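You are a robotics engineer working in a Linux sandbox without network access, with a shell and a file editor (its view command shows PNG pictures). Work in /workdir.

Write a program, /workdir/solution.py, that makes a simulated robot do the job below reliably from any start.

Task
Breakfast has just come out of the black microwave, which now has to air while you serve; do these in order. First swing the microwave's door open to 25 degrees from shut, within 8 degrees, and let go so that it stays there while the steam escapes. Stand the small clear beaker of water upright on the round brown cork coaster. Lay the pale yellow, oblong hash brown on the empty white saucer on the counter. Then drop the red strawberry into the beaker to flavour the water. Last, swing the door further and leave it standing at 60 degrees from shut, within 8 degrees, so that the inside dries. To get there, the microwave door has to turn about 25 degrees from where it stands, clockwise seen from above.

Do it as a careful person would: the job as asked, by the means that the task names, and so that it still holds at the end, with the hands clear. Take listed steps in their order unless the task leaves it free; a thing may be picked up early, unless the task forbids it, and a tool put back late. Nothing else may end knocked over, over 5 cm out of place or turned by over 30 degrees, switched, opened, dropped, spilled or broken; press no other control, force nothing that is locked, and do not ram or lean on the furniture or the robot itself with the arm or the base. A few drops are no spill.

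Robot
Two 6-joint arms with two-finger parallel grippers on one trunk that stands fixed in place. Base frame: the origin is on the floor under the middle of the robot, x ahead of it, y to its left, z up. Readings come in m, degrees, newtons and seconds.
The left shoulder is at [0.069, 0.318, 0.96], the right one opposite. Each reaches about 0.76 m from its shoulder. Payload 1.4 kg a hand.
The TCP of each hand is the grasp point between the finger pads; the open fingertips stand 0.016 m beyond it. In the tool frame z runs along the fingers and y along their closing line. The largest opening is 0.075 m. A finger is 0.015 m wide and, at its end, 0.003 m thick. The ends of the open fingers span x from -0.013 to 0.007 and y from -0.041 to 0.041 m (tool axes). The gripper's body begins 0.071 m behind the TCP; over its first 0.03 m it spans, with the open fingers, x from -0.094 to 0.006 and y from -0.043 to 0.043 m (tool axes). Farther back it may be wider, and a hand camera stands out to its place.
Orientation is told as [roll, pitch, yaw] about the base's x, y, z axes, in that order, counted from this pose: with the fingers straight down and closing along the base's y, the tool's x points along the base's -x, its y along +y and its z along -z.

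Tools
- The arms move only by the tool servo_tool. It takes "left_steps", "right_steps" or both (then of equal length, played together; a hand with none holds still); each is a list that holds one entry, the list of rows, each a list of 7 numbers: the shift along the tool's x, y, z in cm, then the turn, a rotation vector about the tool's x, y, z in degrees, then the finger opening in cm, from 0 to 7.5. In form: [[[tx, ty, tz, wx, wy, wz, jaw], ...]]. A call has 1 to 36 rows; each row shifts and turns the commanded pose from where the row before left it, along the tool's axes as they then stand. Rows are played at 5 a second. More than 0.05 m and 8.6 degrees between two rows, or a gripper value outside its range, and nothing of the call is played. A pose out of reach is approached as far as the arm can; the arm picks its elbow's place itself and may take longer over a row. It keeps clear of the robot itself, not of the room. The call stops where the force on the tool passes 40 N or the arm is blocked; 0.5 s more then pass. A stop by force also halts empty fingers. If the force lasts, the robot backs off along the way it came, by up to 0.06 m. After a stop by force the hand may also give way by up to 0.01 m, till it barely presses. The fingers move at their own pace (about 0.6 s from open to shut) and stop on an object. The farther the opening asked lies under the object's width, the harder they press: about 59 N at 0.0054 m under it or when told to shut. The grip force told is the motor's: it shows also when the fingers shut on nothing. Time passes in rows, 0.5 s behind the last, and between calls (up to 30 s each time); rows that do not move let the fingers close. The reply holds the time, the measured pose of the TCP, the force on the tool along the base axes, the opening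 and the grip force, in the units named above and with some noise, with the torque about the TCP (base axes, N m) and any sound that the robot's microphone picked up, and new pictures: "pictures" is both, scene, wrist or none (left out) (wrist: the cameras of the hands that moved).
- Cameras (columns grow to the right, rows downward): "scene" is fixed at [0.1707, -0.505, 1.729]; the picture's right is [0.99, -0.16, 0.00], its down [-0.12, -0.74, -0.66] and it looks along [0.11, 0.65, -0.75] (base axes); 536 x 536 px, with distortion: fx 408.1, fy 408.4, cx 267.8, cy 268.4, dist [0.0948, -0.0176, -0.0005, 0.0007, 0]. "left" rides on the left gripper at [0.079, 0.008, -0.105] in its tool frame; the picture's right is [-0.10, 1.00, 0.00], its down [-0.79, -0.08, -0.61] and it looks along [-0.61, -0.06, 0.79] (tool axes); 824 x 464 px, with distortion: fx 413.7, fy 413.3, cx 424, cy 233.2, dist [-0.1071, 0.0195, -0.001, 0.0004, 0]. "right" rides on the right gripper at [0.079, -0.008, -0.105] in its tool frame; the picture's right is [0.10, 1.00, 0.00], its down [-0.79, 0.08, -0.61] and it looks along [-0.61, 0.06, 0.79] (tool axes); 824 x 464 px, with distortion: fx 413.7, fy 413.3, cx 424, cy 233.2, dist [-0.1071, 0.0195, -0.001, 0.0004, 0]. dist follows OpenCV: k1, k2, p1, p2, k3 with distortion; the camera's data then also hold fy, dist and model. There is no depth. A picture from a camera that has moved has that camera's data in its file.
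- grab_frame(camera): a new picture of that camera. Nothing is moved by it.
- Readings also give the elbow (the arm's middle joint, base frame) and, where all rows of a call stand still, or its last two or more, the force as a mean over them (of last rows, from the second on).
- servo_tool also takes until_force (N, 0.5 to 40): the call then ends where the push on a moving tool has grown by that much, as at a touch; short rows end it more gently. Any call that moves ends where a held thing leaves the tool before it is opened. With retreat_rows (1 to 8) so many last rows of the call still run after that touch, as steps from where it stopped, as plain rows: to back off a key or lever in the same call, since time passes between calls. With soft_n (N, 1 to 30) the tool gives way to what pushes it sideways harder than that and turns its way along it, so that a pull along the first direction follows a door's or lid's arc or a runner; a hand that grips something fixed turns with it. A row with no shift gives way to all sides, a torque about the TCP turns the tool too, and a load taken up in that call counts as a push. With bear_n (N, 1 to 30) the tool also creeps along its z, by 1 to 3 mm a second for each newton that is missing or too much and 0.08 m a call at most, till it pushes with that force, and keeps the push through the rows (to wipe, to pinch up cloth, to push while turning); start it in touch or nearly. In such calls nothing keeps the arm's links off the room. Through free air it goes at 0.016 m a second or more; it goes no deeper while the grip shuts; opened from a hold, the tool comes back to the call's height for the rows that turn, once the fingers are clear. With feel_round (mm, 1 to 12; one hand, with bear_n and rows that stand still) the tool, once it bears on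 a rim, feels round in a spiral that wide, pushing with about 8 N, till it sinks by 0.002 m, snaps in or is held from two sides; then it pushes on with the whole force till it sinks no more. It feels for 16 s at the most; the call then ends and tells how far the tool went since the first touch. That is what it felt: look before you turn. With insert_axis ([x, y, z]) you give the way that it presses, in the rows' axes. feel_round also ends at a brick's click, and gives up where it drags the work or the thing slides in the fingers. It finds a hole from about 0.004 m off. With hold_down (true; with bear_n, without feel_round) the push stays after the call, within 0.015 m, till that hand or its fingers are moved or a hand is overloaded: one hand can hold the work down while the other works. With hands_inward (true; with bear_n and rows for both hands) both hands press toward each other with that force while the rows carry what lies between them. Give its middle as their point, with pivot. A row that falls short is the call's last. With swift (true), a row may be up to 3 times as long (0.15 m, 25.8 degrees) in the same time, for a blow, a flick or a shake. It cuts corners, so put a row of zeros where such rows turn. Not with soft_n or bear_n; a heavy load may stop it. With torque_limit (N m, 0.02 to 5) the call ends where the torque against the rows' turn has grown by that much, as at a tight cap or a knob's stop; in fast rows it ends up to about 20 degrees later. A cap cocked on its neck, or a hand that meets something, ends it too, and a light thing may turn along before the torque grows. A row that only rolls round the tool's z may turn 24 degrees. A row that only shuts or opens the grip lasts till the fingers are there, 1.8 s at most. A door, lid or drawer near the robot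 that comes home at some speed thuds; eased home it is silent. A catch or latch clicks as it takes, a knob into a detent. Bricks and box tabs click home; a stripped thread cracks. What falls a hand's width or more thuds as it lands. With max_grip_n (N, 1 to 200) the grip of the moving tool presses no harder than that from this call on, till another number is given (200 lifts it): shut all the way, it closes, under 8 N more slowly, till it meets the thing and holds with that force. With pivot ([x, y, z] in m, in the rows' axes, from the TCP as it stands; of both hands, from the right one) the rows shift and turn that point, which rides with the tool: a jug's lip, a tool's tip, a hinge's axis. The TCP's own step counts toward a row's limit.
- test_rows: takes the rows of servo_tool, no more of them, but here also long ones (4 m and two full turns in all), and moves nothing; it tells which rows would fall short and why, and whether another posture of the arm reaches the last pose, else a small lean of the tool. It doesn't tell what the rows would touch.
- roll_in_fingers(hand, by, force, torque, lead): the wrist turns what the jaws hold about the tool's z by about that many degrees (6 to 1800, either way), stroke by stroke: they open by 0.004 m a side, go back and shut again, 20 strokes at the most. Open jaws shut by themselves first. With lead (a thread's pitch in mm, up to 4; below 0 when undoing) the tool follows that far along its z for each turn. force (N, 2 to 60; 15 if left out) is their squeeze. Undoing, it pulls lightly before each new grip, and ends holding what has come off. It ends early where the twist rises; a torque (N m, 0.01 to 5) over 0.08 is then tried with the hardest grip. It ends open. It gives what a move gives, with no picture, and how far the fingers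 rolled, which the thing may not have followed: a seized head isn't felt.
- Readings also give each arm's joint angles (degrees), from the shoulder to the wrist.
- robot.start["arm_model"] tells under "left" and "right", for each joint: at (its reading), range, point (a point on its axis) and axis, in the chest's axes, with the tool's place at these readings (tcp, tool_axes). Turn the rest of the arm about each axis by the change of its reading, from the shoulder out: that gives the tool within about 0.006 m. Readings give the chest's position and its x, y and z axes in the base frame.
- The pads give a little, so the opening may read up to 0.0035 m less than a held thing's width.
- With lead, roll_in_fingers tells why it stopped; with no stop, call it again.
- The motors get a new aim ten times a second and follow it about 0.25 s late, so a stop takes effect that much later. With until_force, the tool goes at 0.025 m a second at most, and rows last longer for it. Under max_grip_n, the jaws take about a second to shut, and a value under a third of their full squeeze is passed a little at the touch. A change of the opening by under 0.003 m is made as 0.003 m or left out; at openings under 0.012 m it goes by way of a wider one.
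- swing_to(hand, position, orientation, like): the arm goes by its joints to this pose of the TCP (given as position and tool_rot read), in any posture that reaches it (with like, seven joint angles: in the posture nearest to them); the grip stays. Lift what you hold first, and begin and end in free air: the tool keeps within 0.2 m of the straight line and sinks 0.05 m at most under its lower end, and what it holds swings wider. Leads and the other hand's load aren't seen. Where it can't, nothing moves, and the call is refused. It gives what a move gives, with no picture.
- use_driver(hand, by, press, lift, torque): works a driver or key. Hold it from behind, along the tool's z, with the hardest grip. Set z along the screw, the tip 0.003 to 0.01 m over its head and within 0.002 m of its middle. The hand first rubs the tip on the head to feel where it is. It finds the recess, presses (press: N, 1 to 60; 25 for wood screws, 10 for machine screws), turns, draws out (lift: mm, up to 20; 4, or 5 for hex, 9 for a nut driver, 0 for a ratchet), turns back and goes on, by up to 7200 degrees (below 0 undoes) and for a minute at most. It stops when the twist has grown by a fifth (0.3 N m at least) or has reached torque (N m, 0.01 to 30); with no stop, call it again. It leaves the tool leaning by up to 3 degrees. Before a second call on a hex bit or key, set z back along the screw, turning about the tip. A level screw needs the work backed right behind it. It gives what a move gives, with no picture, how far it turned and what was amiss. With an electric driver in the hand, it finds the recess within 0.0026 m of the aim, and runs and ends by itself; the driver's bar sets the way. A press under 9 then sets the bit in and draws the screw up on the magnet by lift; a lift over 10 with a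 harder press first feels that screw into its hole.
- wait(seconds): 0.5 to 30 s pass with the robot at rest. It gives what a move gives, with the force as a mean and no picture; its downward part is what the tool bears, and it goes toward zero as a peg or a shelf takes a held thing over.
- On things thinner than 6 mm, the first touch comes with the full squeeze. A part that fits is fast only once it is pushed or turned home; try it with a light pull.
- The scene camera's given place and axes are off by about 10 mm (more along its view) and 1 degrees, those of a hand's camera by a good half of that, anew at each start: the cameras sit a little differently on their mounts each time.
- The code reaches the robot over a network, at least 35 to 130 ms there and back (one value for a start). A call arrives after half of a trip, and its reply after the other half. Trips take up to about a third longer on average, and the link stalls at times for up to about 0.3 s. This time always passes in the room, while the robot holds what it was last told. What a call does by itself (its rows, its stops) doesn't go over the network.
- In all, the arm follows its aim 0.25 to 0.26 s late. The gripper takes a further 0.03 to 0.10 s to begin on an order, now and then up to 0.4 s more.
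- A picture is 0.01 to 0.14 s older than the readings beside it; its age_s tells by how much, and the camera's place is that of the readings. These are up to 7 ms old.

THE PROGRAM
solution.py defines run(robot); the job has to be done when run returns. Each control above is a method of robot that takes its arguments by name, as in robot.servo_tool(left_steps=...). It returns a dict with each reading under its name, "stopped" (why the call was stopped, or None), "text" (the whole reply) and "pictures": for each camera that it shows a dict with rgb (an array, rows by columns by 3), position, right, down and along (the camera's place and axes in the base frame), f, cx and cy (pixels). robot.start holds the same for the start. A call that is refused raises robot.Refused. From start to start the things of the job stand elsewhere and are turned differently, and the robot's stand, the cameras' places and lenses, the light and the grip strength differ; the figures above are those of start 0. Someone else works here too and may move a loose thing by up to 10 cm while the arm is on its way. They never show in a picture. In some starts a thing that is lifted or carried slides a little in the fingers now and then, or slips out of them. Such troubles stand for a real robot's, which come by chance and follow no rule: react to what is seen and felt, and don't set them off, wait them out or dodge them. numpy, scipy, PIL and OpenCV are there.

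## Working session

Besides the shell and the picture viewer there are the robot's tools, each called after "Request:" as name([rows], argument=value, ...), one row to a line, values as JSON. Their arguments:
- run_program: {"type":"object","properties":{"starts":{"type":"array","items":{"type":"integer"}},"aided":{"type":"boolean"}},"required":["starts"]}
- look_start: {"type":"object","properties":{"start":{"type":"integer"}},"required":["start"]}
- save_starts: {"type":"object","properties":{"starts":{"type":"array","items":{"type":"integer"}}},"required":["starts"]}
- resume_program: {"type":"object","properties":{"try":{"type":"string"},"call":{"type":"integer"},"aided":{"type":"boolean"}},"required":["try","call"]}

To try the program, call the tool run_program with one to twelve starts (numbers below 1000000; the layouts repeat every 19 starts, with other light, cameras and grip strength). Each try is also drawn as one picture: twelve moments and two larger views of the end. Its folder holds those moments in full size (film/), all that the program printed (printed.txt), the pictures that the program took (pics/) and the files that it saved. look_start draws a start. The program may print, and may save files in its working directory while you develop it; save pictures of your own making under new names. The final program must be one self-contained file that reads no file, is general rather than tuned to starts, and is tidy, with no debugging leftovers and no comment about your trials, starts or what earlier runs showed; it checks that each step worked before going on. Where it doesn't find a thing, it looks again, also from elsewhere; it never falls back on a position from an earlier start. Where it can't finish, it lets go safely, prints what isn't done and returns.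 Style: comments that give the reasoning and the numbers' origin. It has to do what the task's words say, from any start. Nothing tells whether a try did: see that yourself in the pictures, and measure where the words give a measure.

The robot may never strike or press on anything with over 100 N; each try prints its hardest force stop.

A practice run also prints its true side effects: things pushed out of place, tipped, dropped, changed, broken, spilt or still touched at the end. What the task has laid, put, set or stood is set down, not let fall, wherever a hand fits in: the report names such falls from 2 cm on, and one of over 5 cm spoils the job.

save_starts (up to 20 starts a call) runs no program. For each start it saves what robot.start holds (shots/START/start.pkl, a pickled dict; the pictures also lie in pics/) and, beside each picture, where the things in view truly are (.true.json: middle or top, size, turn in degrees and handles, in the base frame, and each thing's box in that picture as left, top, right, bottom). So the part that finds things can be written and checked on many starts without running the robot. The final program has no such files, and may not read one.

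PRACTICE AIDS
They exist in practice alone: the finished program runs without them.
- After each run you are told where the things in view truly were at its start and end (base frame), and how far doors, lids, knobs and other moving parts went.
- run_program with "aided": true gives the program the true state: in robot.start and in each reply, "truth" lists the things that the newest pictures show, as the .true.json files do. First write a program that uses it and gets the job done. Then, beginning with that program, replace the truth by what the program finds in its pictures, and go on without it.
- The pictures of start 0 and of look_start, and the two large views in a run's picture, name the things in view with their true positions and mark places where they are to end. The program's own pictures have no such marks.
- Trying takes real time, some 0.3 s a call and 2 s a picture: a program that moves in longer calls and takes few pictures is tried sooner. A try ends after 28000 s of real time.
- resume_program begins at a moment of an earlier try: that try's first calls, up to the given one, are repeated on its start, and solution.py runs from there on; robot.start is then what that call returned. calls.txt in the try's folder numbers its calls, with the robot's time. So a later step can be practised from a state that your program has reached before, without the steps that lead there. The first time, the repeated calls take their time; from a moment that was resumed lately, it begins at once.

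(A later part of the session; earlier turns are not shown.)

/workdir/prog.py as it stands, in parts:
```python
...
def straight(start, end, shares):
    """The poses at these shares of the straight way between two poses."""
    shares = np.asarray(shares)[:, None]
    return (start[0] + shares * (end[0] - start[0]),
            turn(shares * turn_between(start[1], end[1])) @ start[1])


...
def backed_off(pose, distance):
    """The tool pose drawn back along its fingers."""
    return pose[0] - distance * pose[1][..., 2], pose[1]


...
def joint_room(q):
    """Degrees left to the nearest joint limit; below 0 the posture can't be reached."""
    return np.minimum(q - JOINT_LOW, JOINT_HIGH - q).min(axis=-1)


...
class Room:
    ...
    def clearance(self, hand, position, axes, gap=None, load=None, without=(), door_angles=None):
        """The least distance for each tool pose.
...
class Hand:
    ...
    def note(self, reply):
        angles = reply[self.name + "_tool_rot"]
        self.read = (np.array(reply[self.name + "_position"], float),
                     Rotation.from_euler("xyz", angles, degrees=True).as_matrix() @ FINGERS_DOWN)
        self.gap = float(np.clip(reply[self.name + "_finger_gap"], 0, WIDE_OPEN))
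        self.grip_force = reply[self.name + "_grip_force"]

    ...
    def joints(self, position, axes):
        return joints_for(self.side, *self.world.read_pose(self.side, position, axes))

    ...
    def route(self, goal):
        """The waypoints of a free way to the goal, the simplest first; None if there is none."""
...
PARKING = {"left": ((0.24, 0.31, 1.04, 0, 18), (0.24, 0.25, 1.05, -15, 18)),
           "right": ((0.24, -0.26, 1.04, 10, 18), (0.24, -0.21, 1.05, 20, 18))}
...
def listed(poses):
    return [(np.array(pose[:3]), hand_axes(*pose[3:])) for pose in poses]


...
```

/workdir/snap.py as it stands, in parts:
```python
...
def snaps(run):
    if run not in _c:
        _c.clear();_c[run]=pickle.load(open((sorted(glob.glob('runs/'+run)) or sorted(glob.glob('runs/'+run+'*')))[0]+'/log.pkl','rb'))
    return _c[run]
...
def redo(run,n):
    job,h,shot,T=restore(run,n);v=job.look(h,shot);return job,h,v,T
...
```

Request:
run_program(starts=[7613,7616,7617,9503,9506,9512,9515,9518])

```text
start 7613: the program ran to its end; ended at 256 s after 143 calls; force stops 0; side effects: none; picture: runs/033_start7613/film.png
truly, at the start (base frame, m): microwave door middle [0.493, 0.626, 1.006], turned to 0.0 degrees (shut 0.0, open 100.0); water beaker middle [0.466, -0.064, 0.89], turned 164.0 degrees; cork coaster middle [0.357, 0.0, 0.853], turned 103.0 degrees; hash brown middle [0.541, 0.18, 0.858], turned -90.0 degrees; side saucer middle [0.395, 0.274, 0.863], turned -10.0 degrees; strawberry middle [0.431, 0.094, 0.865], turned -26.0 degrees; microwave start button middle [0.477, 0.355, 0.901], slid to -0.0 (shut 0.0, open 0.002); microwave stop button middle [0.477, 0.399, 0.901], slid to -0.0 (shut 0.0, open 0.002); microwave time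 dial middle [0.468, 0.377, 1.012], turned to 0.0 degrees (shut 0.0, open 330.0); funnel middle [0.658, -0.273, 0.97], turned -90.0 degrees; saucer middle [0.676, 0.22, 0.863], turned -80.0 degrees; stone coaster middle [0.614, 0.067, 0.888], turned -90.0 degrees; stone coaster middle [0.614, 0.067, 0.877], turned -90.0 degrees; stone coaster middle [0.614, 0.065, 0.91], turned -90.0 degrees; stone coaster middle [0.615, 0.065, 0.899], turned -90.0 degrees; stone coaster middle [0.615, 0.064, 0.866], turned -90.0 degrees
truly, at the end (base frame, m): microwave door middle [0.32, 0.71, 1.006], turned to 60.1 degrees (shut 0.0, open 100.0); water beaker middle [0.355, 0.001, 0.896], turned 164.0 degrees; cork coaster middle [0.357, 0.0, 0.853], turned 103.0 degrees; hash brown middle [0.393, 0.273, 0.873], turned -140.0 degrees; side saucer middle [0.395, 0.274, 0.863], turned -10.0 degrees; strawberry middle [0.357, 0.006, 0.913], turned 1.0 degrees; toothpick canister middle [0.385, 0.865, 0.925], turned -90.0 degrees; kettle lid middle [-0.225, 0.4, 1.06], turned -90.0 degrees; stove kettle middle [-0.237, 0.39, 1.034], turned -140.0 degrees; funnel middle [0.658, -0.273, 0.97], turned -90.0 degrees
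truly, parts that move: microwave door turns from 0 (shut) to 100 (open) degrees: 0 at the start, 0 to 60.1 on the way, 60.1 at the end; microwave start button slides from 0 (shut) to 2 (open) mm: -0 at the start, -0 to -0 on the way, -0 at the end; microwave stop button slides from 0 (shut) to 2 (open) mm: -0 at the start, -0 to -0 on the way, -0 at the end; microwave time dial turns from 0 (shut) to 330 (open) degrees: 0 at the start, 0 to 0 on the way, 0 at the end; microwave turntable turns from 0 (shut) to 90 (open) degrees: 0 at the start, 0 to 0 on the way, 0 at the end

start 7616: the program ran to its end; ended at 273 s after 150 calls; force stops 0; side effects: none; picture: runs/033_start7616/film.png
truly, at the start (base frame, m): microwave door middle [0.443, 0.626, 1.006], turned to 0.0 degrees (shut 0.0, open 100.0); water beaker middle [0.41, -0.052, 0.89], turned 53.0 degrees; cork coaster middle [0.308, 0.123, 0.853], turned -86.0 degrees; hash brown middle [0.41, 0.172, 0.858], turned -8.0 degrees; side saucer middle [0.37, 0.303, 0.863], turned 96.0 degrees; strawberry middle [0.338, 0.015, 0.865], turned 82.0 degrees; funnel middle [0.548, -0.273, 0.97], turned -90.0 degrees; microwave time dial middle [0.418, 0.377, 1.012], turned to 0.0 degrees (shut 0.0, open 330.0); microwave stop button middle [0.427, 0.399, 0.901], slid to -0.0 (shut 0.0, open 0.002); microwave start button middle [0.427, 0.355, 0.901], slid to -0.0 (shut 0.0, open 0.002); serving board middle [0.626, -0.184, 0.97], turned -90.0 degrees; serving board middle [0.626, -0.152, 0.963], turned -90.0 degrees; board rack middle [0.626, -0.104, 0.915], turned -90.0 degrees; serving board middle [0.626, -0.12, 0.985], turned -90.0 degrees; toothpick canister middle [0.335,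 0.865, 0.925], turned -90.0 degrees; serving board middle [0.626, -0.088, 0.968], turned -90.0 degrees
truly, at the end (base frame, m): microwave door middle [0.27, 0.709, 1.006], turned to 59.8 degrees (shut 0.0, open 100.0); water beaker middle [0.31, 0.125, 0.896], turned 52.0 degrees; cork coaster middle [0.308, 0.123, 0.853], turned -86.0 degrees; hash brown middle [0.37, 0.304, 0.873], turned 32.0 degrees; side saucer middle [0.37, 0.303, 0.863], turned 96.0 degrees; strawberry middle [0.31, 0.127, 0.913], turned 96.0 degrees; funnel middle [0.548, -0.273, 0.97], turned -90.0 degrees; kettle lid middle [-0.275, 0.4, 1.06], turned -90.0 degrees; stove kettle middle [-0.287, 0.39, 1.034], turned -140.0 degrees; serving board middle [0.626, -0.184, 0.97], turned -90.0 degrees; serving board middle [0.626, -0.152, 0.963], turned -90.0 degrees; serving board middle [0.626, -0.12, 0.985], turned -90.0 degrees; toothpick canister middle [0.335, 0.865, 0.925], turned -90.0 degrees; serving board middle [0.626, -0.088, 0.968], turned -90.0 degrees; stone coaster middle [0.504, 0.065, 0.91], turned -90.0 degrees; stone coaster middle [0.505, 0.065, 0.899], turned -90.0 degrees
truly, parts that move: microwave door turns from 0 (shut) to 100 (open) degrees: 0 at the start, 0 to 59.8 on the way, 59.8 at the end; microwave time dial turns from 0 (shut) to 330 (open) degrees: 0 at the start, 0 to 0 on the way, 0 at the end; microwave stop button slides from 0 (shut) to 2 (open) mm: -0 at the start, -0 to -0 on the way, -0 at the end; microwave start button slides from 0 (shut) to 2 (open) mm: -0 at the start, -0 to -0 on the way, -0 at the end; microwave turntable turns from 0 (shut) to 90 (open) degrees: 0 at the start, 0 to 0 on the way, 0 at the end

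start 7617: the program ran to its end; ended at 258 s after 152 calls; force stops 0; side effects: none; picture: runs/033_start7617/film.png
truly, at the start (base frame, m): microwave door middle [0.493, 0.676, 1.006], turned to 0.0 degrees (shut 0.0, open 100.0); water beaker middle [0.468, -0.108, 0.89], turned -140.0 degrees; cork coaster middle [0.373, 0.129, 0.853], turned -93.0 degrees; hash brown middle [0.492, 0.23, 0.858], turned -90.0 degrees; side saucer middle [0.368, 0.268, 0.863], turned -178.0 degrees; strawberry middle [0.472, 0.037, 0.865], turned 149.0 degrees; funnel middle [0.61, -0.223, 0.97], turned -90.0 degrees; serving board middle [0.687, -0.134, 0.97], turned -90.0 degrees; serving board middle [0.687, -0.102, 0.963], turned -90.0 degrees; board rack middle [0.687, -0.054, 0.915], turned -90.0 degrees; toothpick canister middle [0.385, 0.915, 0.925], turned -90.0 degrees; serving board middle [0.687, -0.07, 0.985], turned -90.0 degrees; serving board middle [0.687, -0.038, 0.968], turned -90.0 degrees; microwave time dial middle [0.468, 0.427, 1.012], turned to 0.0 degrees (shut 0.0, open 330.0); microwave start button middle [0.477, 0.404, 0.901], slid to -0.0 (shut 0.0, open 0.002); serving board middle [0.687, -0.006, 0.961], turned -90.0 degrees
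truly, at the end (base frame, m): microwave door middle [0.319, 0.761, 1.006], turned to 60.4 degrees (shut 0.0, open 100.0); water beaker middle [0.373, 0.132, 0.896], turned -140.0 degrees; cork coaster middle [0.373, 0.129, 0.853], turned -93.0 degrees; hash brown middle [0.368, 0.268, 0.873], turned -120.0 degrees; side saucer middle [0.368, 0.268, 0.863], turned -178.0 degrees; strawberry middle [0.377, 0.132, 0.913], turned 146.0 degrees; toothpick canister middle [0.385, 0.915, 0.925], turned -90.0 degrees; funnel middle [0.61, -0.223, 0.97], turned -90.0 degrees; kettle lid middle [-0.225, 0.45, 1.06], turned -90.0 degrees; stove kettle middle [-0.237, 0.44, 1.034], turned -140.0 degrees
truly, parts that move: microwave door turns from 0 (shut) to 100 (open) degrees: 0 at the start, 0 to 60.4 on the way, 60.4 at the end; microwave time dial turns from 0 (shut) to 330 (open) degrees: 0 at the start, 0 to 0 on the way, 0 at the end; microwave start button slides from 0 (shut) to 2 (open) mm: -0 at the start, -0 to -0 on the way, -0 at the end; microwave stop button slides from 0 (shut) to 2 (open) mm: -0 at the start, -0 to -0 on the way, -0 at the end; microwave turntable turns from 0 (shut) to 90 (open) degrees: 0 at the start, 0 to 0 on the way, 0 at the end

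start 9503: the program ran to its end; ended at 373 s after 185 calls; force stops 0; side effects: none; picture: runs/033_start9503/film.png
truly, at the start (base frame, m): microwave door middle [0.493, 0.626, 1.006], turned to 0.0 degrees (shut 0.0, open 100.0); water beaker middle [0.368, -0.081, 0.89], turned -82.0 degrees; cork coaster middle [0.397, 0.144, 0.853], turned 168.0 degrees; hash brown middle [0.495, 0.19, 0.858], turned -81.0 degrees; side saucer middle [0.405, 0.329, 0.863], turned -3.0 degrees; strawberry middle [0.347, 0.066, 0.865], turned -168.0 degrees; microwave start button middle [0.477, 0.355, 0.901], slid to -0.0 (shut 0.0, open 0.002); microwave stop button middle [0.477, 0.399, 0.901], slid to -0.0 (shut 0.0, open 0.002); microwave time dial middle [0.468, 0.377, 1.012], turned to 0.0 degrees (shut 0.0, open 330.0); funnel middle [0.633, -0.287, 0.97], turned -90.0 degrees; saucer middle [0.65, 0.206, 0.863], turned -80.0 degrees; stone coaster middle [0.588, 0.053, 0.888], turned -90.0 degrees; stone coaster middle [0.588, 0.053, 0.877], turned -90.0 degrees; stone coaster middle [0.589, 0.05, 0.866], turned -90.0 degrees; stone coaster middle [0.591, 0.05, 0.855], turned -90.0 degrees; coffee dripper middle [0.655, 0.204, 0.946], turned -20.0 degrees
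truly, at the end (base frame, m): microwave door middle [0.32, 0.71, 1.006], turned to 60.0 degrees (shut 0.0, open 100.0); water beaker middle [0.397, 0.146, 0.896], turned -82.0 degrees; cork coaster middle [0.397, 0.144, 0.853], turned 168.0 degrees; hash brown middle [0.399, 0.327, 0.872], turned -162.0 degrees; side saucer middle [0.405, 0.329, 0.863], turned -3.0 degrees; strawberry middle [0.398, 0.151, 0.907], turned -30.0 degrees; toothpick canister middle [0.385, 0.865, 0.925], turned -90.0 degrees; kettle lid middle [-0.225, 0.4, 1.06], turned -90.0 degrees; funnel middle [0.633, -0.287, 0.97], turned -90.0 degrees; stove kettle middle [-0.237, 0.39, 1.034], turned -140.0 degrees
truly, parts that move: microwave door turns from 0 (shut) to 100 (open) degrees: 0 at the start, 0 to 60 on the way, 60 at the end; microwave start button slides from 0 (shut) to 2 (open) mm: -0 at the start, -0 to -0 on the way, -0 at the end; microwave stop button slides from 0 (shut) to 2 (open) mm: -0 at the start, -0 to -0 on the way, -0 at the end; microwave time dial turns from 0 (shut) to 330 (open) degrees: 0 at the start, 0 to 0 on the way, 0 at the end; microwave turntable turns from 0 (shut) to 90 (open) degrees: 0 at the start, 0 to 0 on the way, 0 at the end
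Trouble: this hold leaves too little room, so the hash brown is taken anew

start 9506: the program ran to its end; ended at 323 s after 161 calls; force stops 0; side effects: none; picture: runs/033_start9506/film.png
truly, at the start (base frame, m): microwave door middle [0.493, 0.626, 1.006], turned to 0.0 degrees (shut 0.0, open 100.0); water beaker middle [0.465, -0.097, 0.89], turned -16.0 degrees; cork coaster middle [0.419, 0.064, 0.853], turned -53.0 degrees; hash brown middle [0.534, 0.091, 0.858], turned 81.0 degrees; side saucer middle [0.399, 0.257, 0.863], turned -129.0 degrees; strawberry middle [0.546, -0.034, 0.865], turned 123.0 degrees; microwave start button middle [0.477, 0.355, 0.901], slid to -0.0 (shut 0.0, open 0.002); microwave stop button middle [0.477, 0.399, 0.901], slid to -0.0 (shut 0.0, open 0.002); microwave time dial middle [0.468, 0.377, 1.012], turned to 0.0 degrees (shut 0.0, open 330.0); saucer middle [0.685, 0.22, 0.863], turned -80.0 degrees; stone coaster middle [0.624, 0.067, 0.888], turned -90.0 degrees; stone coaster middle [0.624, 0.067, 0.877], turned -90.0 degrees; stone coaster middle [0.624, 0.065, 0.91], turned -90.0 degrees; stone coaster middle [0.625, 0.065, 0.899], turned -90.0 degrees; stone coaster middle [0.625, 0.064, 0.866], turned -90.0 degrees; stone coaster middle [0.627, 0.064, 0.855], turned -90.0 degrees
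truly, at the end (base frame, m): microwave door middle [0.32, 0.71, 1.006], turned to 59.9 degrees (shut 0.0, open 100.0); water beaker middle [0.42, 0.065, 0.896], turned -16.0 degrees; cork coaster middle [0.419, 0.064, 0.853], turned -53.0 degrees; hash brown middle [0.401, 0.257, 0.873], turned -18.0 degrees; side saucer middle [0.399, 0.257, 0.863], turned -129.0 degrees; strawberry middle [0.427, 0.064, 0.913], turned 106.0 degrees; kettle lid middle [-0.225, 0.4, 1.06], turned -90.0 degrees; stove kettle middle [-0.237, 0.39, 1.034], turned -140.0 degrees; utensil holder middle [0.433, -0.548, 1.237], turned -90.0 degrees; toothpick canister middle [0.385, 0.865, 0.925], turned -90.0 degrees; frying pan middle [-0.312, 0.67, 0.963], turned -15.0 degrees
truly, parts that move: microwave door turns from 0 (shut) to 100 (open) degrees: 0 at the start, 0 to 59.9 on the way, 59.9 at the end; microwave start button slides from 0 (shut) to 2 (open) mm: -0 at the start, -0 to -0 on the way, -0 at the end; microwave stop button slides from 0 (shut) to 2 (open) mm: -0 at the start, -0 to -0 on the way, -0 at the end; microwave time dial turns from 0 (shut) to 330 (open) degrees: 0 at the start, 0 to 0 on the way, 0 at the end; microwave turntable turns from 0 (shut) to 90 (open) degrees: 0 at the start, 0 to 0 on the way, 0 at the end

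start 9512: the program ran to its end; ended at 273 s after 138 calls; force stops 0; side effects: none; picture: runs/033_start9512/film.png
truly, at the start (base frame, m): microwave door middle [0.443, 0.626, 1.006], turned to 0.0 degrees (shut 0.0, open 100.0); water beaker middle [0.327, -0.121, 0.89], turned 142.0 degrees; cork coaster middle [0.368, 0.078, 0.853], turned -51.0 degrees; hash brown middle [0.482, 0.18, 0.858], turned -90.0 degrees; side saucer middle [0.332, 0.267, 0.863], turned -15.0 degrees; strawberry middle [0.362, -0.042, 0.865], turned 176.0 degrees; toothpick canister middle [0.335, 0.865, 0.925], turned -90.0 degrees; funnel middle [0.599, -0.273, 0.97], turned -90.0 degrees; microwave stop button middle [0.427, 0.399, 0.901], slid to -0.0 (shut 0.0, open 0.002); microwave time dial middle [0.418, 0.377, 1.012], turned to 0.0 degrees (shut 0.0, open 330.0); microwave start button middle [0.427, 0.355, 0.901], slid to -0.0 (shut 0.0, open 0.002); serving board middle [0.677, -0.184, 0.97], turned -90.0 degrees; serving board middle [0.677, -0.152, 0.963], turned -90.0 degrees; microwave turntable middle [0.601, 0.618, 0.898], turned to 0.0 degrees (shut 0.0, open 90.0); board rack middle [0.677, -0.104, 0.915], turned -90.0 degrees; jute shopping bag middle [0.364, -0.68, 0.805], turned -90.0 degrees
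truly, at the end (base frame, m): microwave door middle [0.269, 0.712, 1.006], turned to 60.7 degrees (shut 0.0, open 100.0); water beaker middle [0.369, 0.08, 0.896], turned 142.0 degrees; cork coaster middle [0.368, 0.078, 0.853], turned -51.0 degrees; hash brown middle [0.332, 0.264, 0.873], turned -90.0 degrees; side saucer middle [0.332, 0.267, 0.863], turned -15.0 degrees; strawberry middle [0.366, 0.078, 0.913], turned -166.0 degrees; kettle lid middle [-0.275, 0.4, 1.06], turned -90.0 degrees; stove kettle middle [-0.287, 0.39, 1.034], turned -140.0 degrees; funnel middle [0.599, -0.273, 0.97], turned -90.0 degrees; toothpick canister middle [0.335, 0.865, 0.925], turned -90.0 degrees; frying pan middle [-0.362, 0.67, 0.963], turned -15.0 degrees
truly, parts that move: microwave door turns from 0 (shut) to 100 (open) degrees: 0 at the start, 0 to 60.7 on the way, 60.7 at the end; microwave stop button slides from 0 (shut) to 2 (open) mm: -0 at the start, -0 to -0 on the way, -0 at the end; microwave time dial turns from 0 (shut) to 330 (open) degrees: 0 at the start, 0 to 0 on the way, 0 at the end; microwave start button slides from 0 (shut) to 2 (open) mm: -0 at the start, -0 to -0 on the way, -0 at the end; microwave turntable turns from 0 (shut) to 90 (open) degrees: 0 at the start, 0 to 0 on the way, 0 at the end

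start 9515: the program ran to its end; ended at 363 s after 191 calls; force stops 0; side effects: none; picture: runs/033_start9515/film.png
truly, at the start (base frame, m): microwave door middle [0.493, 0.626, 1.006], turned to 0.0 degrees (shut 0.0, open 100.0); water beaker middle [0.431, -0.173, 0.89], turned -89.0 degrees; cork coaster middle [0.368, 0.168, 0.853], turned -167.0 degrees; hash brown middle [0.466, 0.195, 0.858], turned -101.0 degrees; side saucer middle [0.396, 0.345, 0.863], turned -142.0 degrees; strawberry middle [0.375, -0.045, 0.865], turned 174.0 degrees; microwave start button middle [0.477, 0.355, 0.901], slid to -0.0 (shut 0.0, open 0.002); microwave stop button middle [0.477, 0.399, 0.901], slid to -0.0 (shut 0.0, open 0.002); microwave time dial middle [0.468, 0.377, 1.012], turned to 0.0 degrees (shut 0.0, open 330.0); funnel middle [0.599, -0.273, 0.97], turned -90.0 degrees; saucer middle [0.616, 0.22, 0.863], turned -80.0 degrees; stone coaster middle [0.555, 0.067, 0.888], turned -90.0 degrees; stone coaster middle [0.555, 0.067, 0.877], turned -90.0 degrees; stone coaster middle [0.556, 0.065, 0.899], turned -90.0 degrees; stone coaster middle [0.555, 0.065, 0.91], turned -90.0 degrees; stone coaster middle [0.556, 0.064, 0.866], turned -90.0 degrees
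truly, at the end (base frame, m): microwave door middle [0.319, 0.711, 1.006], turned to 60.3 degrees (shut 0.0, open 100.0); water beaker middle [0.37, 0.171, 0.896], turned -78.0 degrees; cork coaster middle [0.368, 0.168, 0.853], turned -167.0 degrees; hash brown middle [0.392, 0.344, 0.873], turned -172.0 degrees; side saucer middle [0.396, 0.345, 0.863], turned -142.0 degrees; strawberry middle [0.372, 0.177, 0.913], turned 164.0 degrees; toothpick canister middle [0.385, 0.865, 0.925], turned -90.0 degrees; funnel middle [0.599, -0.273, 0.97], turned -90.0 degrees; kettle lid middle [-0.225, 0.4, 1.06], turned -90.0 degrees; stove kettle middle [-0.237, 0.39, 1.034], turned -140.0 degrees
truly, parts that move: microwave door turns from 0 (shut) to 100 (open) degrees: 0 at the start, 0 to 60.3 on the way, 60.3 at the end; microwave start button slides from 0 (shut) to 2 (open) mm: -0 at the start, -0 to -0 on the way, -0 at the end; microwave stop button slides from 0 (shut) to 2 (open) mm: -0 at the start, -0 to -0 on the way, -0 at the end; microwave time dial turns from 0 (shut) to 330 (open) degrees: 0 at the start, 0 to 0 on the way, 0 at the end; microwave turntable turns from 0 (shut) to 90 (open) degrees: 0 at the start, 0 to 0 on the way, 0 at the end
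Trouble: this hold leaves too little room, so the hash brown is taken anew

start 9518: the program ran to its end; ended at 287 s after 159 calls; force stops 0; side effects: none; picture: runs/033_start9518/film.png
truly, at the start (base frame, m): microwave door middle [0.493, 0.676, 1.006], turned to 0.0 degrees (shut 0.0, open 100.0); water beaker middle [0.432, -0.07, 0.89], turned -71.0 degrees; cork coaster middle [0.376, 0.151, 0.853], turned -97.0 degrees; hash brown middle [0.483, 0.23, 0.858], turned -90.0 degrees; side saucer middle [0.41, 0.374, 0.863], turned 60.0 degrees; strawberry middle [0.36, 0.018, 0.865], turned -11.0 degrees; funnel middle [0.6, -0.223, 0.97], turned -90.0 degrees; serving board middle [0.678, -0.134, 0.97], turned -90.0 degrees; serving board middle [0.678, -0.102, 0.963], turned -90.0 degrees; board rack middle [0.678, -0.054, 0.915], turned -90.0 degrees; microwave stop button middle [0.477, 0.449, 0.901], slid to -0.0 (shut 0.0, open 0.002); serving board middle [0.678, -0.07, 0.985], turned -90.0 degrees; toothpick canister middle [0.385, 0.915, 0.925], turned -90.0 degrees; serving board middle [0.678, -0.038, 0.968], turned -90.0 degrees; microwave start button middle [0.477, 0.404, 0.901], slid to -0.0 (shut 0.0, open 0.002); microwave time dial middle [0.468, 0.427, 1.012], turned to 0.0 degrees (shut 0.0, open 330.0)
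truly, at the end (base frame, m): microwave door middle [0.32, 0.76, 1.006], turned to 59.9 degrees (shut 0.0, open 100.0); water beaker middle [0.374, 0.153, 0.896], turned -71.0 degrees; cork coaster middle [0.376, 0.151, 0.853], turned -97.0 degrees; hash brown middle [0.409, 0.372, 0.873], turned -151.0 degrees; side saucer middle [0.41, 0.374, 0.863], turned 60.0 degrees; strawberry middle [0.374, 0.155, 0.904], turned -74.0 degrees; toothpick canister middle [0.385, 0.915, 0.925], turned -90.0 degrees; funnel middle [0.6, -0.223, 0.97], turned -90.0 degrees; kettle lid middle [-0.225, 0.45, 1.06], turned -90.0 degrees; stove kettle middle [-0.237, 0.44, 1.034], turned -140.0 degrees
truly, parts that move: microwave door turns from 0 (shut) to 100 (open) degrees: 0 at the start, 0 to 59.9 on the way, 59.9 at the end; microwave stop button slides from 0 (shut) to 2 (open) mm: -0 at the start, -0 to -0 on the way, -0 at the end; microwave start button slides from 0 (shut) to 2 (open) mm: -0 at the start, -0 to -0 on the way, -0 at the end; microwave time dial turns from 0 (shut) to 330 (open) degrees: 0 at the start, 0 to 0 on the way, 0 at the end; microwave turntable turns from 0 (shut) to 90 (open) degrees: 0 at the start, 0 to 0 on the way, 0 at the end
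```

```bash
cd /workdir && python chk2.py 033 | cut -c1-240; grep -c "leant" runs/033*/log.txt runs/028*/log.txt | grep -v ":0"; cat chk2.py
```

```text
033_start7613 door 23.7-24.1 {'door': 33.9, 'beaker': 16.2, 'hash brown': 3.1, 'strawberry': 2.8} F 10 settle 11.8 ['hash brown 6.1 left [ 0.  0. 15. -6.  0.]'] [] END 746s
033_start7616 door 22.9-23.7 {'door': 34.7, 'beaker': 17.1, 'hash brown': 3.7, 'strawberry': 2.2} F 11 settle 10.5 ['hash brown 10.6 left [ 0.  0. 25. -3.  0.]', 'hash brown 8.7 left [ 0.  0. 30. -3.  0.]', 'hash brown 8.6 left [ 0.  0. 30.
033_start7617 door 24.7-25.6 {'door': 36.5, 'beaker': 18.0, 'hash brown': 5.9, 'strawberry': 2.9} F 12 settle 7.7 [] [] END 784s
033_start9503 door 24.4-24.8 {'door': 35.7, 'beaker': 11.9, 'hash brown': 6.4, 'strawberry': 3.1} F 15 settle 9.3 ['hash brown 14.9 left [  0.   0. -10.  -6.   0.]', 'hash brown 8.2 left [ 0.  0. -5.  3.  0.]', 'hash brown 8.1 left [ 0.  0.
033_start9506 door 22.9-23.9 {'door': 33.5, 'beaker': 15.7, 'hash brown': 3.6, 'strawberry': 2.4} F 12 settle 10.6 ['hash brown 13.5 left [ 0.    0.   -5.   -6.    0.01]', 'hash brown 13.0 left [ 0.    0.   -5.   -6.    0.01]', 'hash brown 
033_start9512 door 22.9-23.1 {'door': 34.4, 'beaker': 12.7, 'hash brown': 2.6, 'strawberry': 5.3} F 11 settle 7.4 [] [] END 867s
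033_start9515 door 23.8-24.3 {'door': 34.7, 'beaker': 16.8, 'hash brown': 2.9, 'strawberry': 2.3} F 9 settle 10.5 ['hash brown 9.0 left [ 0.    0.   -5.    0.    0.01]', 'hash brown 9.1 left [  0.   0. -10.   0.   0.]', 'hash brown 8.1 left
033_start9518 door 25.3-26.0 {'door': 39.2, 'beaker': 14.5, 'hash brown': 5.6, 'strawberry': 3.1} F 11 settle 10.7 ['hash brown 13.2 left [ 0.  0. 25. -6.  0.]', 'hash brown 8.8 left [  0.     0.   -10.    -3.     0.01]', 'hash brown 8.6 le
import sys,glob,re
for d in sorted(sum((glob.glob('runs/'+a+'*') for a in sys.argv[1:]),[])):
    try: L=open(d+'/log.txt').read().split('\n')
    except Exception: continue
    cur=None;mx={};door=[];tr=[];st=[];Fm=0;slide={}
    for l in L:
        if l.startswith('>> pick_up'): cur=l[11:].strip()
        if l.startswith('>> pull_door'): cur='door'
        if l.startswith('!!'): tr.append(l[3:60])
        m=re.search(r'F \[(.*?)\] gap (\S+) (\S+)',l)
        if m:
            mx[cur]=max(mx.get(cur,0),float(m.group(3)))
            if cur!='door': Fm=max(Fm,sum(float(x)**2 for x in m.group(1).split(','))**.5)
        m=re.search(r'door (\S+)',l)
        if l.startswith('LOOK') and cur not in (None,'door'): door.append(float(m.group(1)))
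        if l.startswith('SETTLE'): st.append(float(l.split()[1]))
    print(d[5:],'door %.1f-%.1f'%(min(door),max(door)) if door else '',{k:v for k,v in mx.items() if k},'F %.0f'%Fm,'settle %.1f'%max(st or [0]),[l[5:] for l in L if l.startswith('PLAN')and (l.split()[-1]=='NONE' or float(re.search(r' (\d+\.\d) ',l).group(1))>4)],tr,L[-2])
```

View /workdir/runs/033_start9503/film.png

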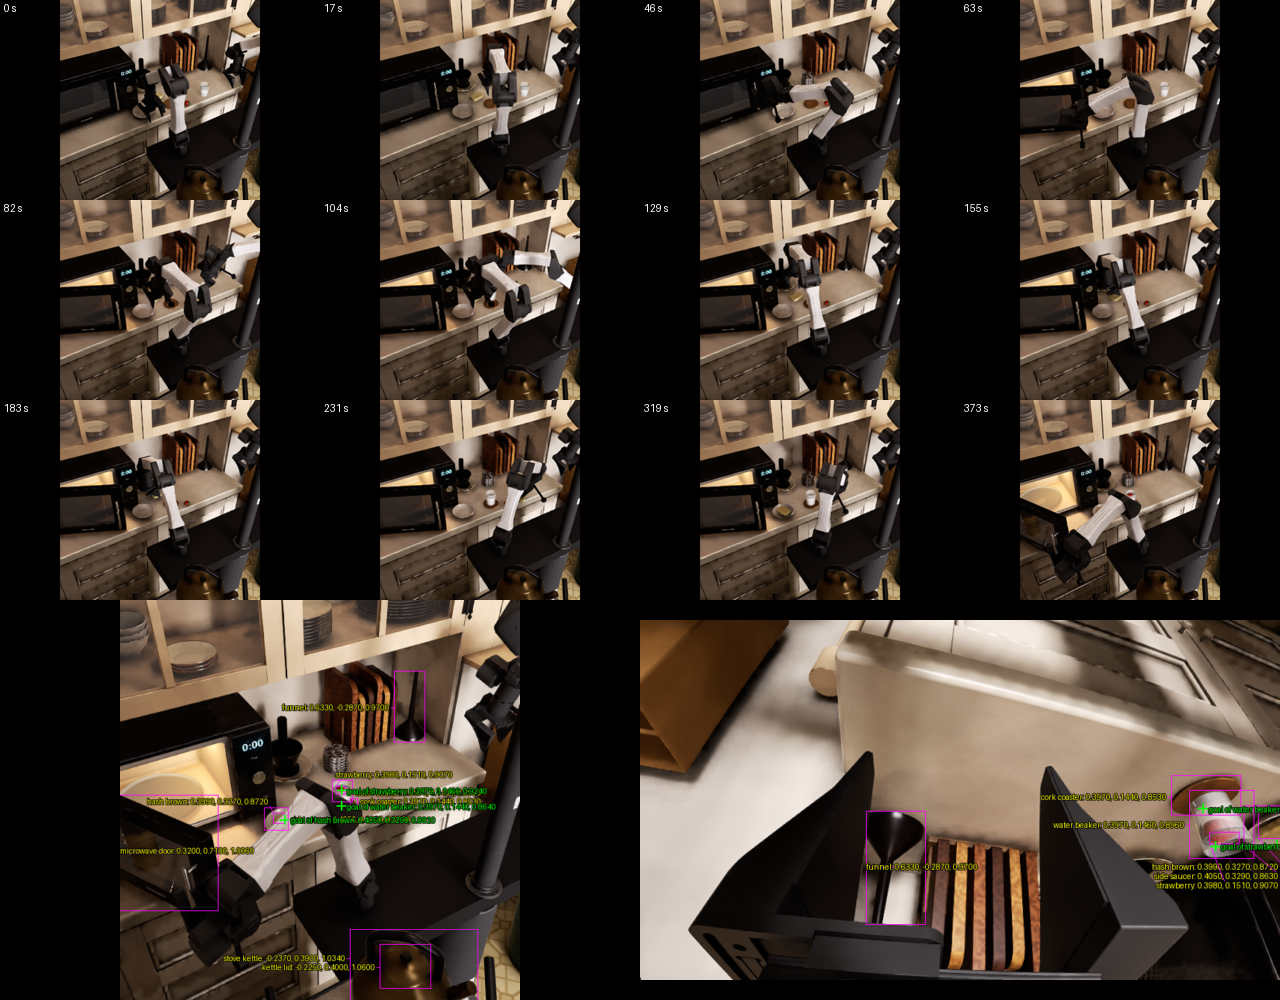

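```bash
cd /workdir && cat > tmp_b.py <<'EOF'
from snap import *
for d in sorted(glob.glob('runs/033*')+glob.glob('runs/028*')):
    run=d[5:];st,L,S=snaps(run);job,h,v,T=redo(run,len(S))
    for x in job.hands: x.note(L[-1][1])
    h=job.left;p,R=h.pose;c=job.room.clearance(h,p[None],R[None])[0]
    more=[round(1000*job.room.clearance(h,backed_off((p,R),b)[0][None],R[None])[0]) for b in(.03,.06)]
    j=[round(joint_room(h.joints(backed_off((p,R),b)[0][None],R[None]))[0]) for b in(0,.03,.06)]
    r=h.route(listed(PARKING['left'])[0])
    print(run[9:],p.round(3),'clear %.0f'%(c*1000),more,j,r and len(r),r and round(1000*min(job.room.clearance(h,*straight(a,b,np.linspace(0,1,20))).min() for a,b in zip([h.pose]+r,r))))
EOF
python tmp_b.py
```

```text
7600 [0.071 0.604 1.058] clear 39 [13, -11] [22, 19, 10] 2 23
7602 [0.137 0.569 1.053] clear 38 [50, 46] [36, 37, 33] 3 23
7604 [0.111 0.707 1.061] clear 17 [-7, -37] [0, -18, -35] 4 17
7605 [0.066 0.645 1.057] clear 38 [13, -11] [19, 17, 15] 2 25
7607 [0.071 0.604 1.055] clear 38 [11, -14] [21, 18, 12] 2 23
7608 [0.068 0.599 1.055] clear 37 [11, -15] [20, 17, 9] 2 23
7609 [0.104 0.668 1.008] clear 19 [-11, -40] [0, -12, -24] 4 18
7610 [0.066 0.614 1.059] clear 35 [10, -13] [21, 19, 10] 1 23
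7613 [0.113 0.664 1.012] clear 14 [16, -14] [5, -7, -19] 4 13
7616 [0.022 0.606 1.056] clear 26 [1, -24] [19, 9, -4] 1 25
7617 [0.105 0.718 1.002] clear 17 [-6, -36] [1, -16, -30] 4 15
9503 [0.109 0.667 1.036] clear 16 [-5, -35] [4, -9, -24] 4 14
9506 [0.065 0.6   1.056] clear 34 [7, -18] [16, 14, 8] 2 26
9512 [0.02  0.609 1.054] clear 26 [1, -24] [20, 9, -4] 1 25
9515 [0.108 0.668 1.037] clear 19 [-9, -39] [1, -14, -27] 4 17
9518 [0.105 0.716 1.007] clear 18 [-6, -36] [0, -16, -30] 4 17
```

```bash
cd /workdir && cat src/a_geom.py
```

```text
"""Air the microwave, serve the beaker, the hash brown and the strawberry, open the door wider.

The arms' readings are off by several degrees, so nothing is done on them alone. Each
picture of a hand camera is matched with the outlines of the things, and one Kalman filter
estimates from these outlines both where the things are and how the readings err. Grasps
and paths are searched for with a sphere model of the arm against that map. Every step is
checked in a new picture and done again if it did not work.

Lengths are in m and angles in degrees unless a name says otherwise.
"""
from dataclasses import dataclass

import cv2
import numpy as np
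from scipy import ndimage
from scipy.optimize import least_squares
from scipy.spatial.transform import Rotation

UP = np.array([0.0, 0.0, 1.0])


class Trouble(Exception):
    """A step did not work this time; the caller may look again and repeat it."""


class Blocked(Trouble):
    """The hand has met something that the map doesn't show."""


# ----------------------------------------------------------------------------- geometry

def turn(rotvec):
    """Rotation matrices of rotation vectors (rad)."""
    return Rotation.from_rotvec(rotvec).as_matrix()


def turn_between(start, end):
    """Rotation vectors (rad, base axes) that carry the orientations start to end."""
    return Rotation.from_matrix(end @ np.swapaxes(start, -1, -2)).as_rotvec()


def about_z(angle):
    return turn(np.multiply.outer(np.radians(angle), UP))


def about_y(angle):
    return turn(np.multiply.outer(np.radians(angle), [0.0, 1.0, 0.0]))


FINGERS_DOWN = np.diag([-1.0, 1.0, -1.0])  # the tool's axes at roll, pitch, yaw = 0


def hand_axes(heading, tilt, lean=0):
    """Tool axes with the fingers raised by tilt toward the heading; lean tips the closing line."""
    leaning = turn(np.multiply.outer(np.radians(lean), [1.0, 0.0, 0.0]))
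    return about_z(heading) @ leaning @ about_y(-np.asarray(tilt, float)) @ FINGERS_DOWN


def dot(a, b):
    return np.sum(a * b, axis=-1)


def norm(a):
    return np.linalg.norm(a, axis=-1)


def grid(*axes):
    """All combinations of the given values, one flat array for each."""
    return [a.ravel() for a in np.meshgrid(*axes, indexing="ij")]


def straight(start, end, shares):
    """The poses at these shares of the straight way between two poses."""
    shares = np.asarray(shares)[:, None]
    return (start[0] + shares * (end[0] - start[0]),
            turn(shares * turn_between(start[1], end[1])) @ start[1])


def joined(poses):
    """One array of positions and one of axes from a list of such pairs."""
    return np.concatenate([pose[0] for pose in poses]), np.concatenate([pose[1] for pose in poses])


def backed_off(pose, distance):
    """The tool pose drawn back along its fingers."""
    return pose[0] - distance * pose[1][..., 2], pose[1]


def raised(pose, height):
    return pose[0] + height * UP, pose[1]


def heading_of(axes):
    return np.degrees(np.arctan2(axes[..., 1, 0], axes[..., 0, 0]))


# --------------------------------------------------------------------------- kinematics
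# Link lengths and ranges are those of robot.start["arm_model"], turned back to zero angles.
# The third of its seven joints is fixed and left out. side is +1 (left) or -1 (right).

SHOULDER = np.array([0.06, 0.30, 0.96])  # on the first joint's axis
SHOULDER_AHEAD, UPPER_ARM, FOREARM, FOREARM_ASIDE, WRIST_LINK = 0.02, 0.264, 0.245, 0.06, 0.074
WRIST_TO_TCP = np.array([0.044, 0.0, 0.1663])  # tool axes
JOINT_STOPS = np.array([[-148.0, -88.0, 2.0, -88.0, 2.0, -118.0], [173.0, 118.0, 175.0, 88.0, 178.0, 118.0]])
# Plans keep off the stops, and off the stretched elbow and wrist, where the arm gets unsteady.
JOINT_LOW = np.array([-145.0, -85.0, 26.0, -86.0, 14.0, -116.0])
JOINT_HIGH = np.array([170.0, 115.0, 170.0, 86.5, 166.0, 116.0])


class Chain:
    """The places and axes of an arm's joints at the joint angles q (one row per posture)."""

    def __init__(self, side, q):
        q = np.radians(np.atleast_2d(q))
        sin, cos = (lambda a: np.sin(a)[:, None]), (lambda a: np.cos(a)[:, None])
        out = np.stack([np.cos(q[:, 0]), -side * np.sin(q[:, 0]), 0 * q[:, 0]], axis=-1)
        across = np.cross(UP, out)
        fore, pitch = q[:, 1] + q[:, 2], q[:, 1] + q[:, 2] + q[:, 3]
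        link = sin(pitch) * out + cos(pitch) * UP
        self.flap = cos(pitch) * out - sin(pitch) * UP  # along the fifth joint's axis
        self.base = SHOULDER * [1, side, 1] + 0 * out
        self.shoulder = self.base + SHOULDER_AHEAD * out
        self.elbow = self.shoulder + UPPER_ARM * (sin(q[:, 1]) * out + cos(q[:, 1]) * UP)
        self.bend = self.elbow - FOREARM_ASIDE * (cos(fore) * out - sin(fore) * UP)
        self.knuckle = self.bend + FOREARM * (sin(fore) * out + cos(fore) * UP)
        self.wrist = self.knuckle + WRIST_LINK * link
        z = sin(q[:, 4]) * link - side * cos(q[:, 4]) * across
        x = cos(q[:, 5]) * self.flap - side * sin(q[:, 5]) * np.cross(z, self.flap)
        self.axes = np.stack([x, np.cross(z, x), z], axis=-1)
        self.tcp = self.wrist + self.axes @ WRIST_TO_TCP
        self.joint_axes = np.stack([0 * out - side * UP, across, across, across,
                                    -side * self.flap, -side * z], axis=1)
        self.joint_points = np.stack([self.base, self.shoulder, self.elbow, self.knuckle,
                                      self.wrist, self.wrist], axis=1)

    def jacobian(self):
        """Turn and shift of the TCP (6 rows) for a radian of each joint (6 columns)."""
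        shift = np.cross(self.joint_axes, self.tcp[:, None] - self.joint_points)
        return np.swapaxes(np.concatenate([self.joint_axes, shift], axis=-1), 1, 2)


def joints_for(side, tcp, axes):
    """Joint angles for tool poses, elbow up. Out of reach, the elbow comes out stretched."""
    wrist = tcp - axes @ WRIST_TO_TCP - SHOULDER * [1, side, 1]
    azimuth = np.arctan2(wrist[:, 1], wrist[:, 0])
    out = np.stack([np.cos(azimuth), np.sin(azimuth), 0 * azimuth], axis=-1)
    x, z = axes[..., 0], axes[..., 2]
    pitch = np.arctan2(dot(z, out), z[..., 2]) % (2 * np.pi)
    flap = np.cos(pitch)[:, None] * out - np.sin(pitch)[:, None] * UP
    q5 = np.arccos(np.clip(-side * dot(z, np.cross(UP, out)), -1, 1))
    q6 = np.arctan2(-side * dot(np.cross(flap, x), z), dot(flap, x))
    ahead = dot(wrist, out) - SHOULDER_AHEAD - WRIST_LINK * np.sin(pitch)
    above = wrist[:, 2] - WRIST_LINK * np.cos(pitch)
    fore = np.hypot(FOREARM, FOREARM_ASIDE)
    bend = np.arccos(np.clip((ahead ** 2 + above ** 2 - UPPER_ARM ** 2 - fore ** 2)
                             / (2 * UPPER_ARM * fore), -1, 1))
    q2 = np.arctan2(ahead, above) - np.arctan2(fore * np.sin(bend), UPPER_ARM + fore * np.cos(bend))
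    q3 = bend + np.arctan2(FOREARM_ASIDE, FOREARM)
    return np.degrees(np.stack([-side * azimuth, q2, q3, pitch - q2 - q3, q5, q6], axis=-1))


def joint_room(q):
    """Degrees left to the nearest joint limit; below 0 the posture can't be reached."""
    return np.minimum(q - JOINT_LOW, JOINT_HIGH - q).min(axis=-1)


def off_the_stops(side, q, margin):
    """The postures kept this far from the joints' stops; the arm makes up the TCP's place."""
    low, high = JOINT_STOPS + [[margin], [-margin]]
    tcp = Chain(side, q).tcp
    for _ in range(3):
        q = np.clip(q, low, high)
        chain = Chain(side, q)
        inverse = np.linalg.pinv(chain.jacobian()[:, 3:, :3], rcond=0.05)
        q[:, :3] += np.degrees(dot(inverse, (tcp - chain.tcp)[:, None]))
    return np.clip(q, low, high)


# How the readings err: a sum of terms, each with a weight of unit variance that the filter
# estimates. The spreads come from comparing readings with poses fitted to pictures: the
# three wrist joints' zeros make most of the 2 to 6 degrees, and at the arm's rest posture
# they turn the tool without shifting it.
JOINT_ZERO_SPREAD = np.radians([0.3, 0.5, 0.3, 2.3, 1.4, 2.0])
REST_POSTURE = [0.0, 8.0, 118.0, 54.0, 90.0, 0.0]
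ERROR_TERMS = 17
# What these terms leave over (turn in rad, shift) changes smoothly over about 0.12 m.
LOCAL_SPREAD = np.array([0.005, 0.005, 0.005, 0.0012, 0.0012, 0.0012])
LOCAL_RANGE = 0.12


def error_terms(side, chain):
    """Turn and shift of the true tool from the read one (6 rows) for each term (columns)."""
    count = len(chain.tcp)
    jacobian = chain.jacobian()
    at_rest = Chain(side, REST_POSTURE).jacobian() * np.array([0, 0, 0, 1, 1, 1])[:, None]
    zeros = (jacobian - at_rest) * JOINT_ZERO_SPREAD
    # The hand's weight (about 10 N, 0.05 m out from the wrist) bends the wrist 1 degree per N m.
    lever = (chain.wrist + 0.05 * chain.axes[..., 2])[:, None] - chain.joint_points[:, 3:5]
    torque = dot(np.cross(lever, -10.0 * UP), chain.joint_axes[:, 3:5])
    sag = jacobian[:, :, 3:5] * np.radians(torque)[:, None]
    unit = np.broadcast_to(np.eye(3), (count, 3, 3))
    swept = np.swapaxes(np.cross(unit, (chain.tcp - chain.base)[:, None]), 1, 2)
    stand_turn = np.concatenate([unit, swept], axis=1) * np.radians(0.4)
    stand_shift = np.concatenate([0 * unit, unit], axis=1) * 0.003
    mount_turn = np.concatenate([chain.axes, 0 * unit], axis=1) * np.radians(0.4)
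    return np.concatenate([zeros, sag, stand_turn, stand_shift, mount_turn], axis=2)
```

```bash
cd /workdir && sed -n '1,23p' src/e_hand.py; sed -n '/    def send/,/    def strain/p' src/e_hand.py; sed -n '/    def travel/,$p' src/e_hand.py | sed -n '10,200p'
```

```text
# ------------------------------------------------------------------------------- motion

WIDE_OPEN = 0.075
NO_GRIP_LIMIT = 200
# Step lengths for one row (0.2 s); a row turns 1 degree for each 4 mm of these.
TRAVEL, CARRY, CREEP = 0.028, 0.014, 0.008
TURN_LENGTH = 0.004
LONGEST_ROW = 0.034  # 8.5 degrees, just within the servo's limit
# Room kept on the way, where the arm trails its command and cuts corners.
TRAVEL_CLEARANCE = 0.022
# The joints' friction shows as up to about 15 N, so only more than that is a touch.
TOUCH_FORCE = 22.0
MOVE_ERROR = 0.013  # the soft joints leave a free move up to about a centimetre off its goal
BEAKER_SLIDE = 0.015  # how far the smooth beaker may sink in the fingers between two looks
# Friction stops each joint about this many degrees short of its aim, whichever way it goes.
JOINT_DRAG = np.array([0.22, 0.42, 0.36, 0.38, 0.34, 0.32])


def way_length(start, end):
    return np.maximum(norm(end[0] - start[0]),
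                      TURN_LENGTH * np.degrees(norm(turn_between(start[1], end[1]))))


    def send(self, rows, **options):
        """Plays rows of shifts (cm) and turns; raises Blocked if a move is stopped."""
        rows = [[*map(float, row), 100 * float(self.jaw)] for row in rows]
        try:
            reply = self.robot.servo_tool(**{self.name + "_steps": [rows]}, **options)
        except self.robot.Refused as refusal:
            self.start_afresh()
            raise Trouble(f"the {self.name} arm refused a move: {refusal}")
        self.note(reply)
        self.other.note(reply)
        self.leaning = any(self.name in line and "leant on" in line for line in reply["text"].splitlines())
        # A row that falls short ends the call like a stop, but only the text says so.
        stopped = reply["stopped"] or "out of reach" in reply["text"] and "it fell short"
        if stopped:
            self.start_afresh()
            if np.any(np.array(rows)[:, :6]):
                raise Blocked(f"the {self.name} arm was stopped: {stopped}")
        return reply

    def play(self, positions, axes, **options):
        """Goes through these read poses, one a row, with the aim ahead by what the joints lag."""
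        before = joints_for(self.side, self.wanted[0][None], self.wanted[1][None])
        joints = off_the_stops(self.side, joints_for(self.side, positions, axes), 1.5)
        end = Chain(self.side, joints[-1])
        self.wanted = end.tcp[0], end.axes[0]
        for row, change in enumerate(np.diff(joints, axis=0, prepend=before)):
            self.drift = np.clip(self.drift + change / JOINT_DRAG, -1, 1)
            joints[row] += JOINT_DRAG * self.drift + self.sag
        chain, rows = Chain(self.side, off_the_stops(self.side, joints, 0.6)), []
        for aim in zip(chain.tcp, chain.axes):
            parts = int(way_length(self.aim, aim) / LONGEST_ROW) + 1
            for position, turned in zip(*straight(self.aim, aim, np.arange(1, parts + 1) / parts)):
                back = self.aim[1].T
                rows.append([*(100 * back @ (position - self.aim[0])),
                             *np.degrees(back @ turn_between(self.aim[1], turned))])
                self.aim = position, turned
        for first in range(0, len(rows), 36):
            self.send(rows[first:first + 36], **options)

    def move(self, *waypoints, step=CREEP, **options):
        """Goes straight from each waypoint to the next, easing in and out over two rows."""
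        start = self.world.true_pose(self.side, *self.wanted)
        legs = [straight(start, start, [0])]
        for goal in waypoints:
            count = int(np.ceil(way_length(start, goal) / step)) + 2
            speeds = np.minimum(np.minimum(np.arange(1, count + 1), np.arange(count, 0, -1)), 3)
            legs.append(straight(start, goal, np.cumsum(speeds) / speeds.sum()))
            start = goal
        self.trail = joined(legs)
        self.play(*self.world.read_pose(self.side, *joined(legs[1:])), **options)

    def check_arrival(self, allowed):
        """A hand that stays this far off its goal lies on something, too lightly to show
        through the friction. Then it goes back by 0.025 along the way it came."""
        if self.leaning or norm(self.read[0] - self.wanted[0]) > allowed:
            positions, axes = self.trail
            apart = norm(positions - self.pose[0])
            index = max(np.flatnonzero(apart[:np.argmin(apart)] > 0.025), default=0)
            self.wanted, self.sag = self.read, np.zeros(6)
            self.move((positions[index], axes[index]))
            raise Blocked(f"something holds the {self.name} hand back")

    def settle(self, within=0.0015, allowed=MOVE_ERROR):
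        """Leads the soft joints on till the tool reads what it should; for free air only."""
        for _ in range(4):
            self.check_arrival(allowed)
            if max(norm(self.read[0] - self.wanted[0]), way_length(self.read, self.wanted) / 1.5) < within:
                return
            wanted, read = joints_for(self.side, *map(np.array, zip(self.wanted, self.read)))
            missing = wanted - read
            self.drift = np.clip(self.drift + 1.5 * missing / JOINT_DRAG, -1, 1)
            self.sag += 0.6 * missing
            self.sag /= max(abs(self.sag).max() / 1.5, 1)  # no load here bends a joint further
            self.play(self.wanted[0][None], self.wanted[1][None])
        self.check_arrival(allowed / 2)

    def set_jaw(self, opening, **options):
        """Opens or shuts the fingers, and waits till they are at rest."""
        self.jaw = opening
        for _ in range(4):
            before = self.gap
            self.send(np.zeros((2, 6)), **options)
            if abs(self.gap - before) < 0.0006 or abs(self.gap - opening) < 0.0015:
                return

    def grasp_firmly(self, force):
        """Shuts the fingers with this force; two seconds of rows let them get there."""
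        self.jaw = 0
        self.send(np.zeros((10, 6)), max_grip_n=force)

    def grasp_gently(self, width, force):
        """Shuts the fingers on soft food of about this width.

        Told to shut with a small force, they may run on for some millimetres after the touch,
        and at about 3 N a millimetre that makes a dent. So they are sent to ever smaller
        openings, 0.6 mm at a time, each by way of a wider one since they make no step under
        3 mm. Once they press, a limit below that force keeps them where they are.
        """
        self.set_jaw(width + 0.009)
        opening = self.jaw = width + 0.003
        self.send(np.zeros((3, 6)), max_grip_n=force)
        while self.grip_force < force and opening > width - 0.011:
            opening = min(opening - 0.0002, self.gap - 0.0006)
            for jaw in (opening + 0.006, opening):
                self.jaw = jaw
                self.send(np.zeros((1, 6)), max_grip_n=NO_GRIP_LIMIT)
        self.jaw = 0
        self.send(np.zeros((2, 6)), max_grip_n=max(0.7 * force, 1))

    def photograph(self):
        """The read pose, the picture and the opening; the still row lets the hand come to rest."""
        picture = self.send(np.zeros((1, 6)), pictures="wrist")["pictures"][self.name]
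        return self.read, picture, self.gap

    def find_mount(self, shots):
        """Corrects the camera's given place on the hand by where it sees the fingertips."""
        (position, axes), picture, gap = shots[0]
        given = (axes.T @ (picture["position"] - position),
                 axes.T @ np.stack([picture[key] for key in ("right", "down", "along")], axis=-1))
        self.mount = given
        found = [View(picture, gap).fingertips(given) for _, picture, gap in shots]
        found = [pixels for pixels in found if pixels is not None]
        if not found:
            return False
        tips = (FINGERTIP + [0, gap / 2, 0]) * [[1, -1, 1], [1, 1, 1]]
        view = View(picture, gap)

        def mount(change):  # in units of the mount's stated error, 5 mm and 0.6 degrees
            return given[0] + 0.005 * change[3:], turn(0.01 * change[:3]) @ given[1]

        def misfit(change):
            off = view.project(tips, mount(change)) - np.median(found, axis=0)
            return np.concatenate([off.ravel() / 0.5, change])

        self.mount = mount(least_squares(misfit, np.zeros(6)).x)
        return True

    # ---------------------------------------------------------------------------- paths

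    def strain(self, position, axes, **surroundings):
```

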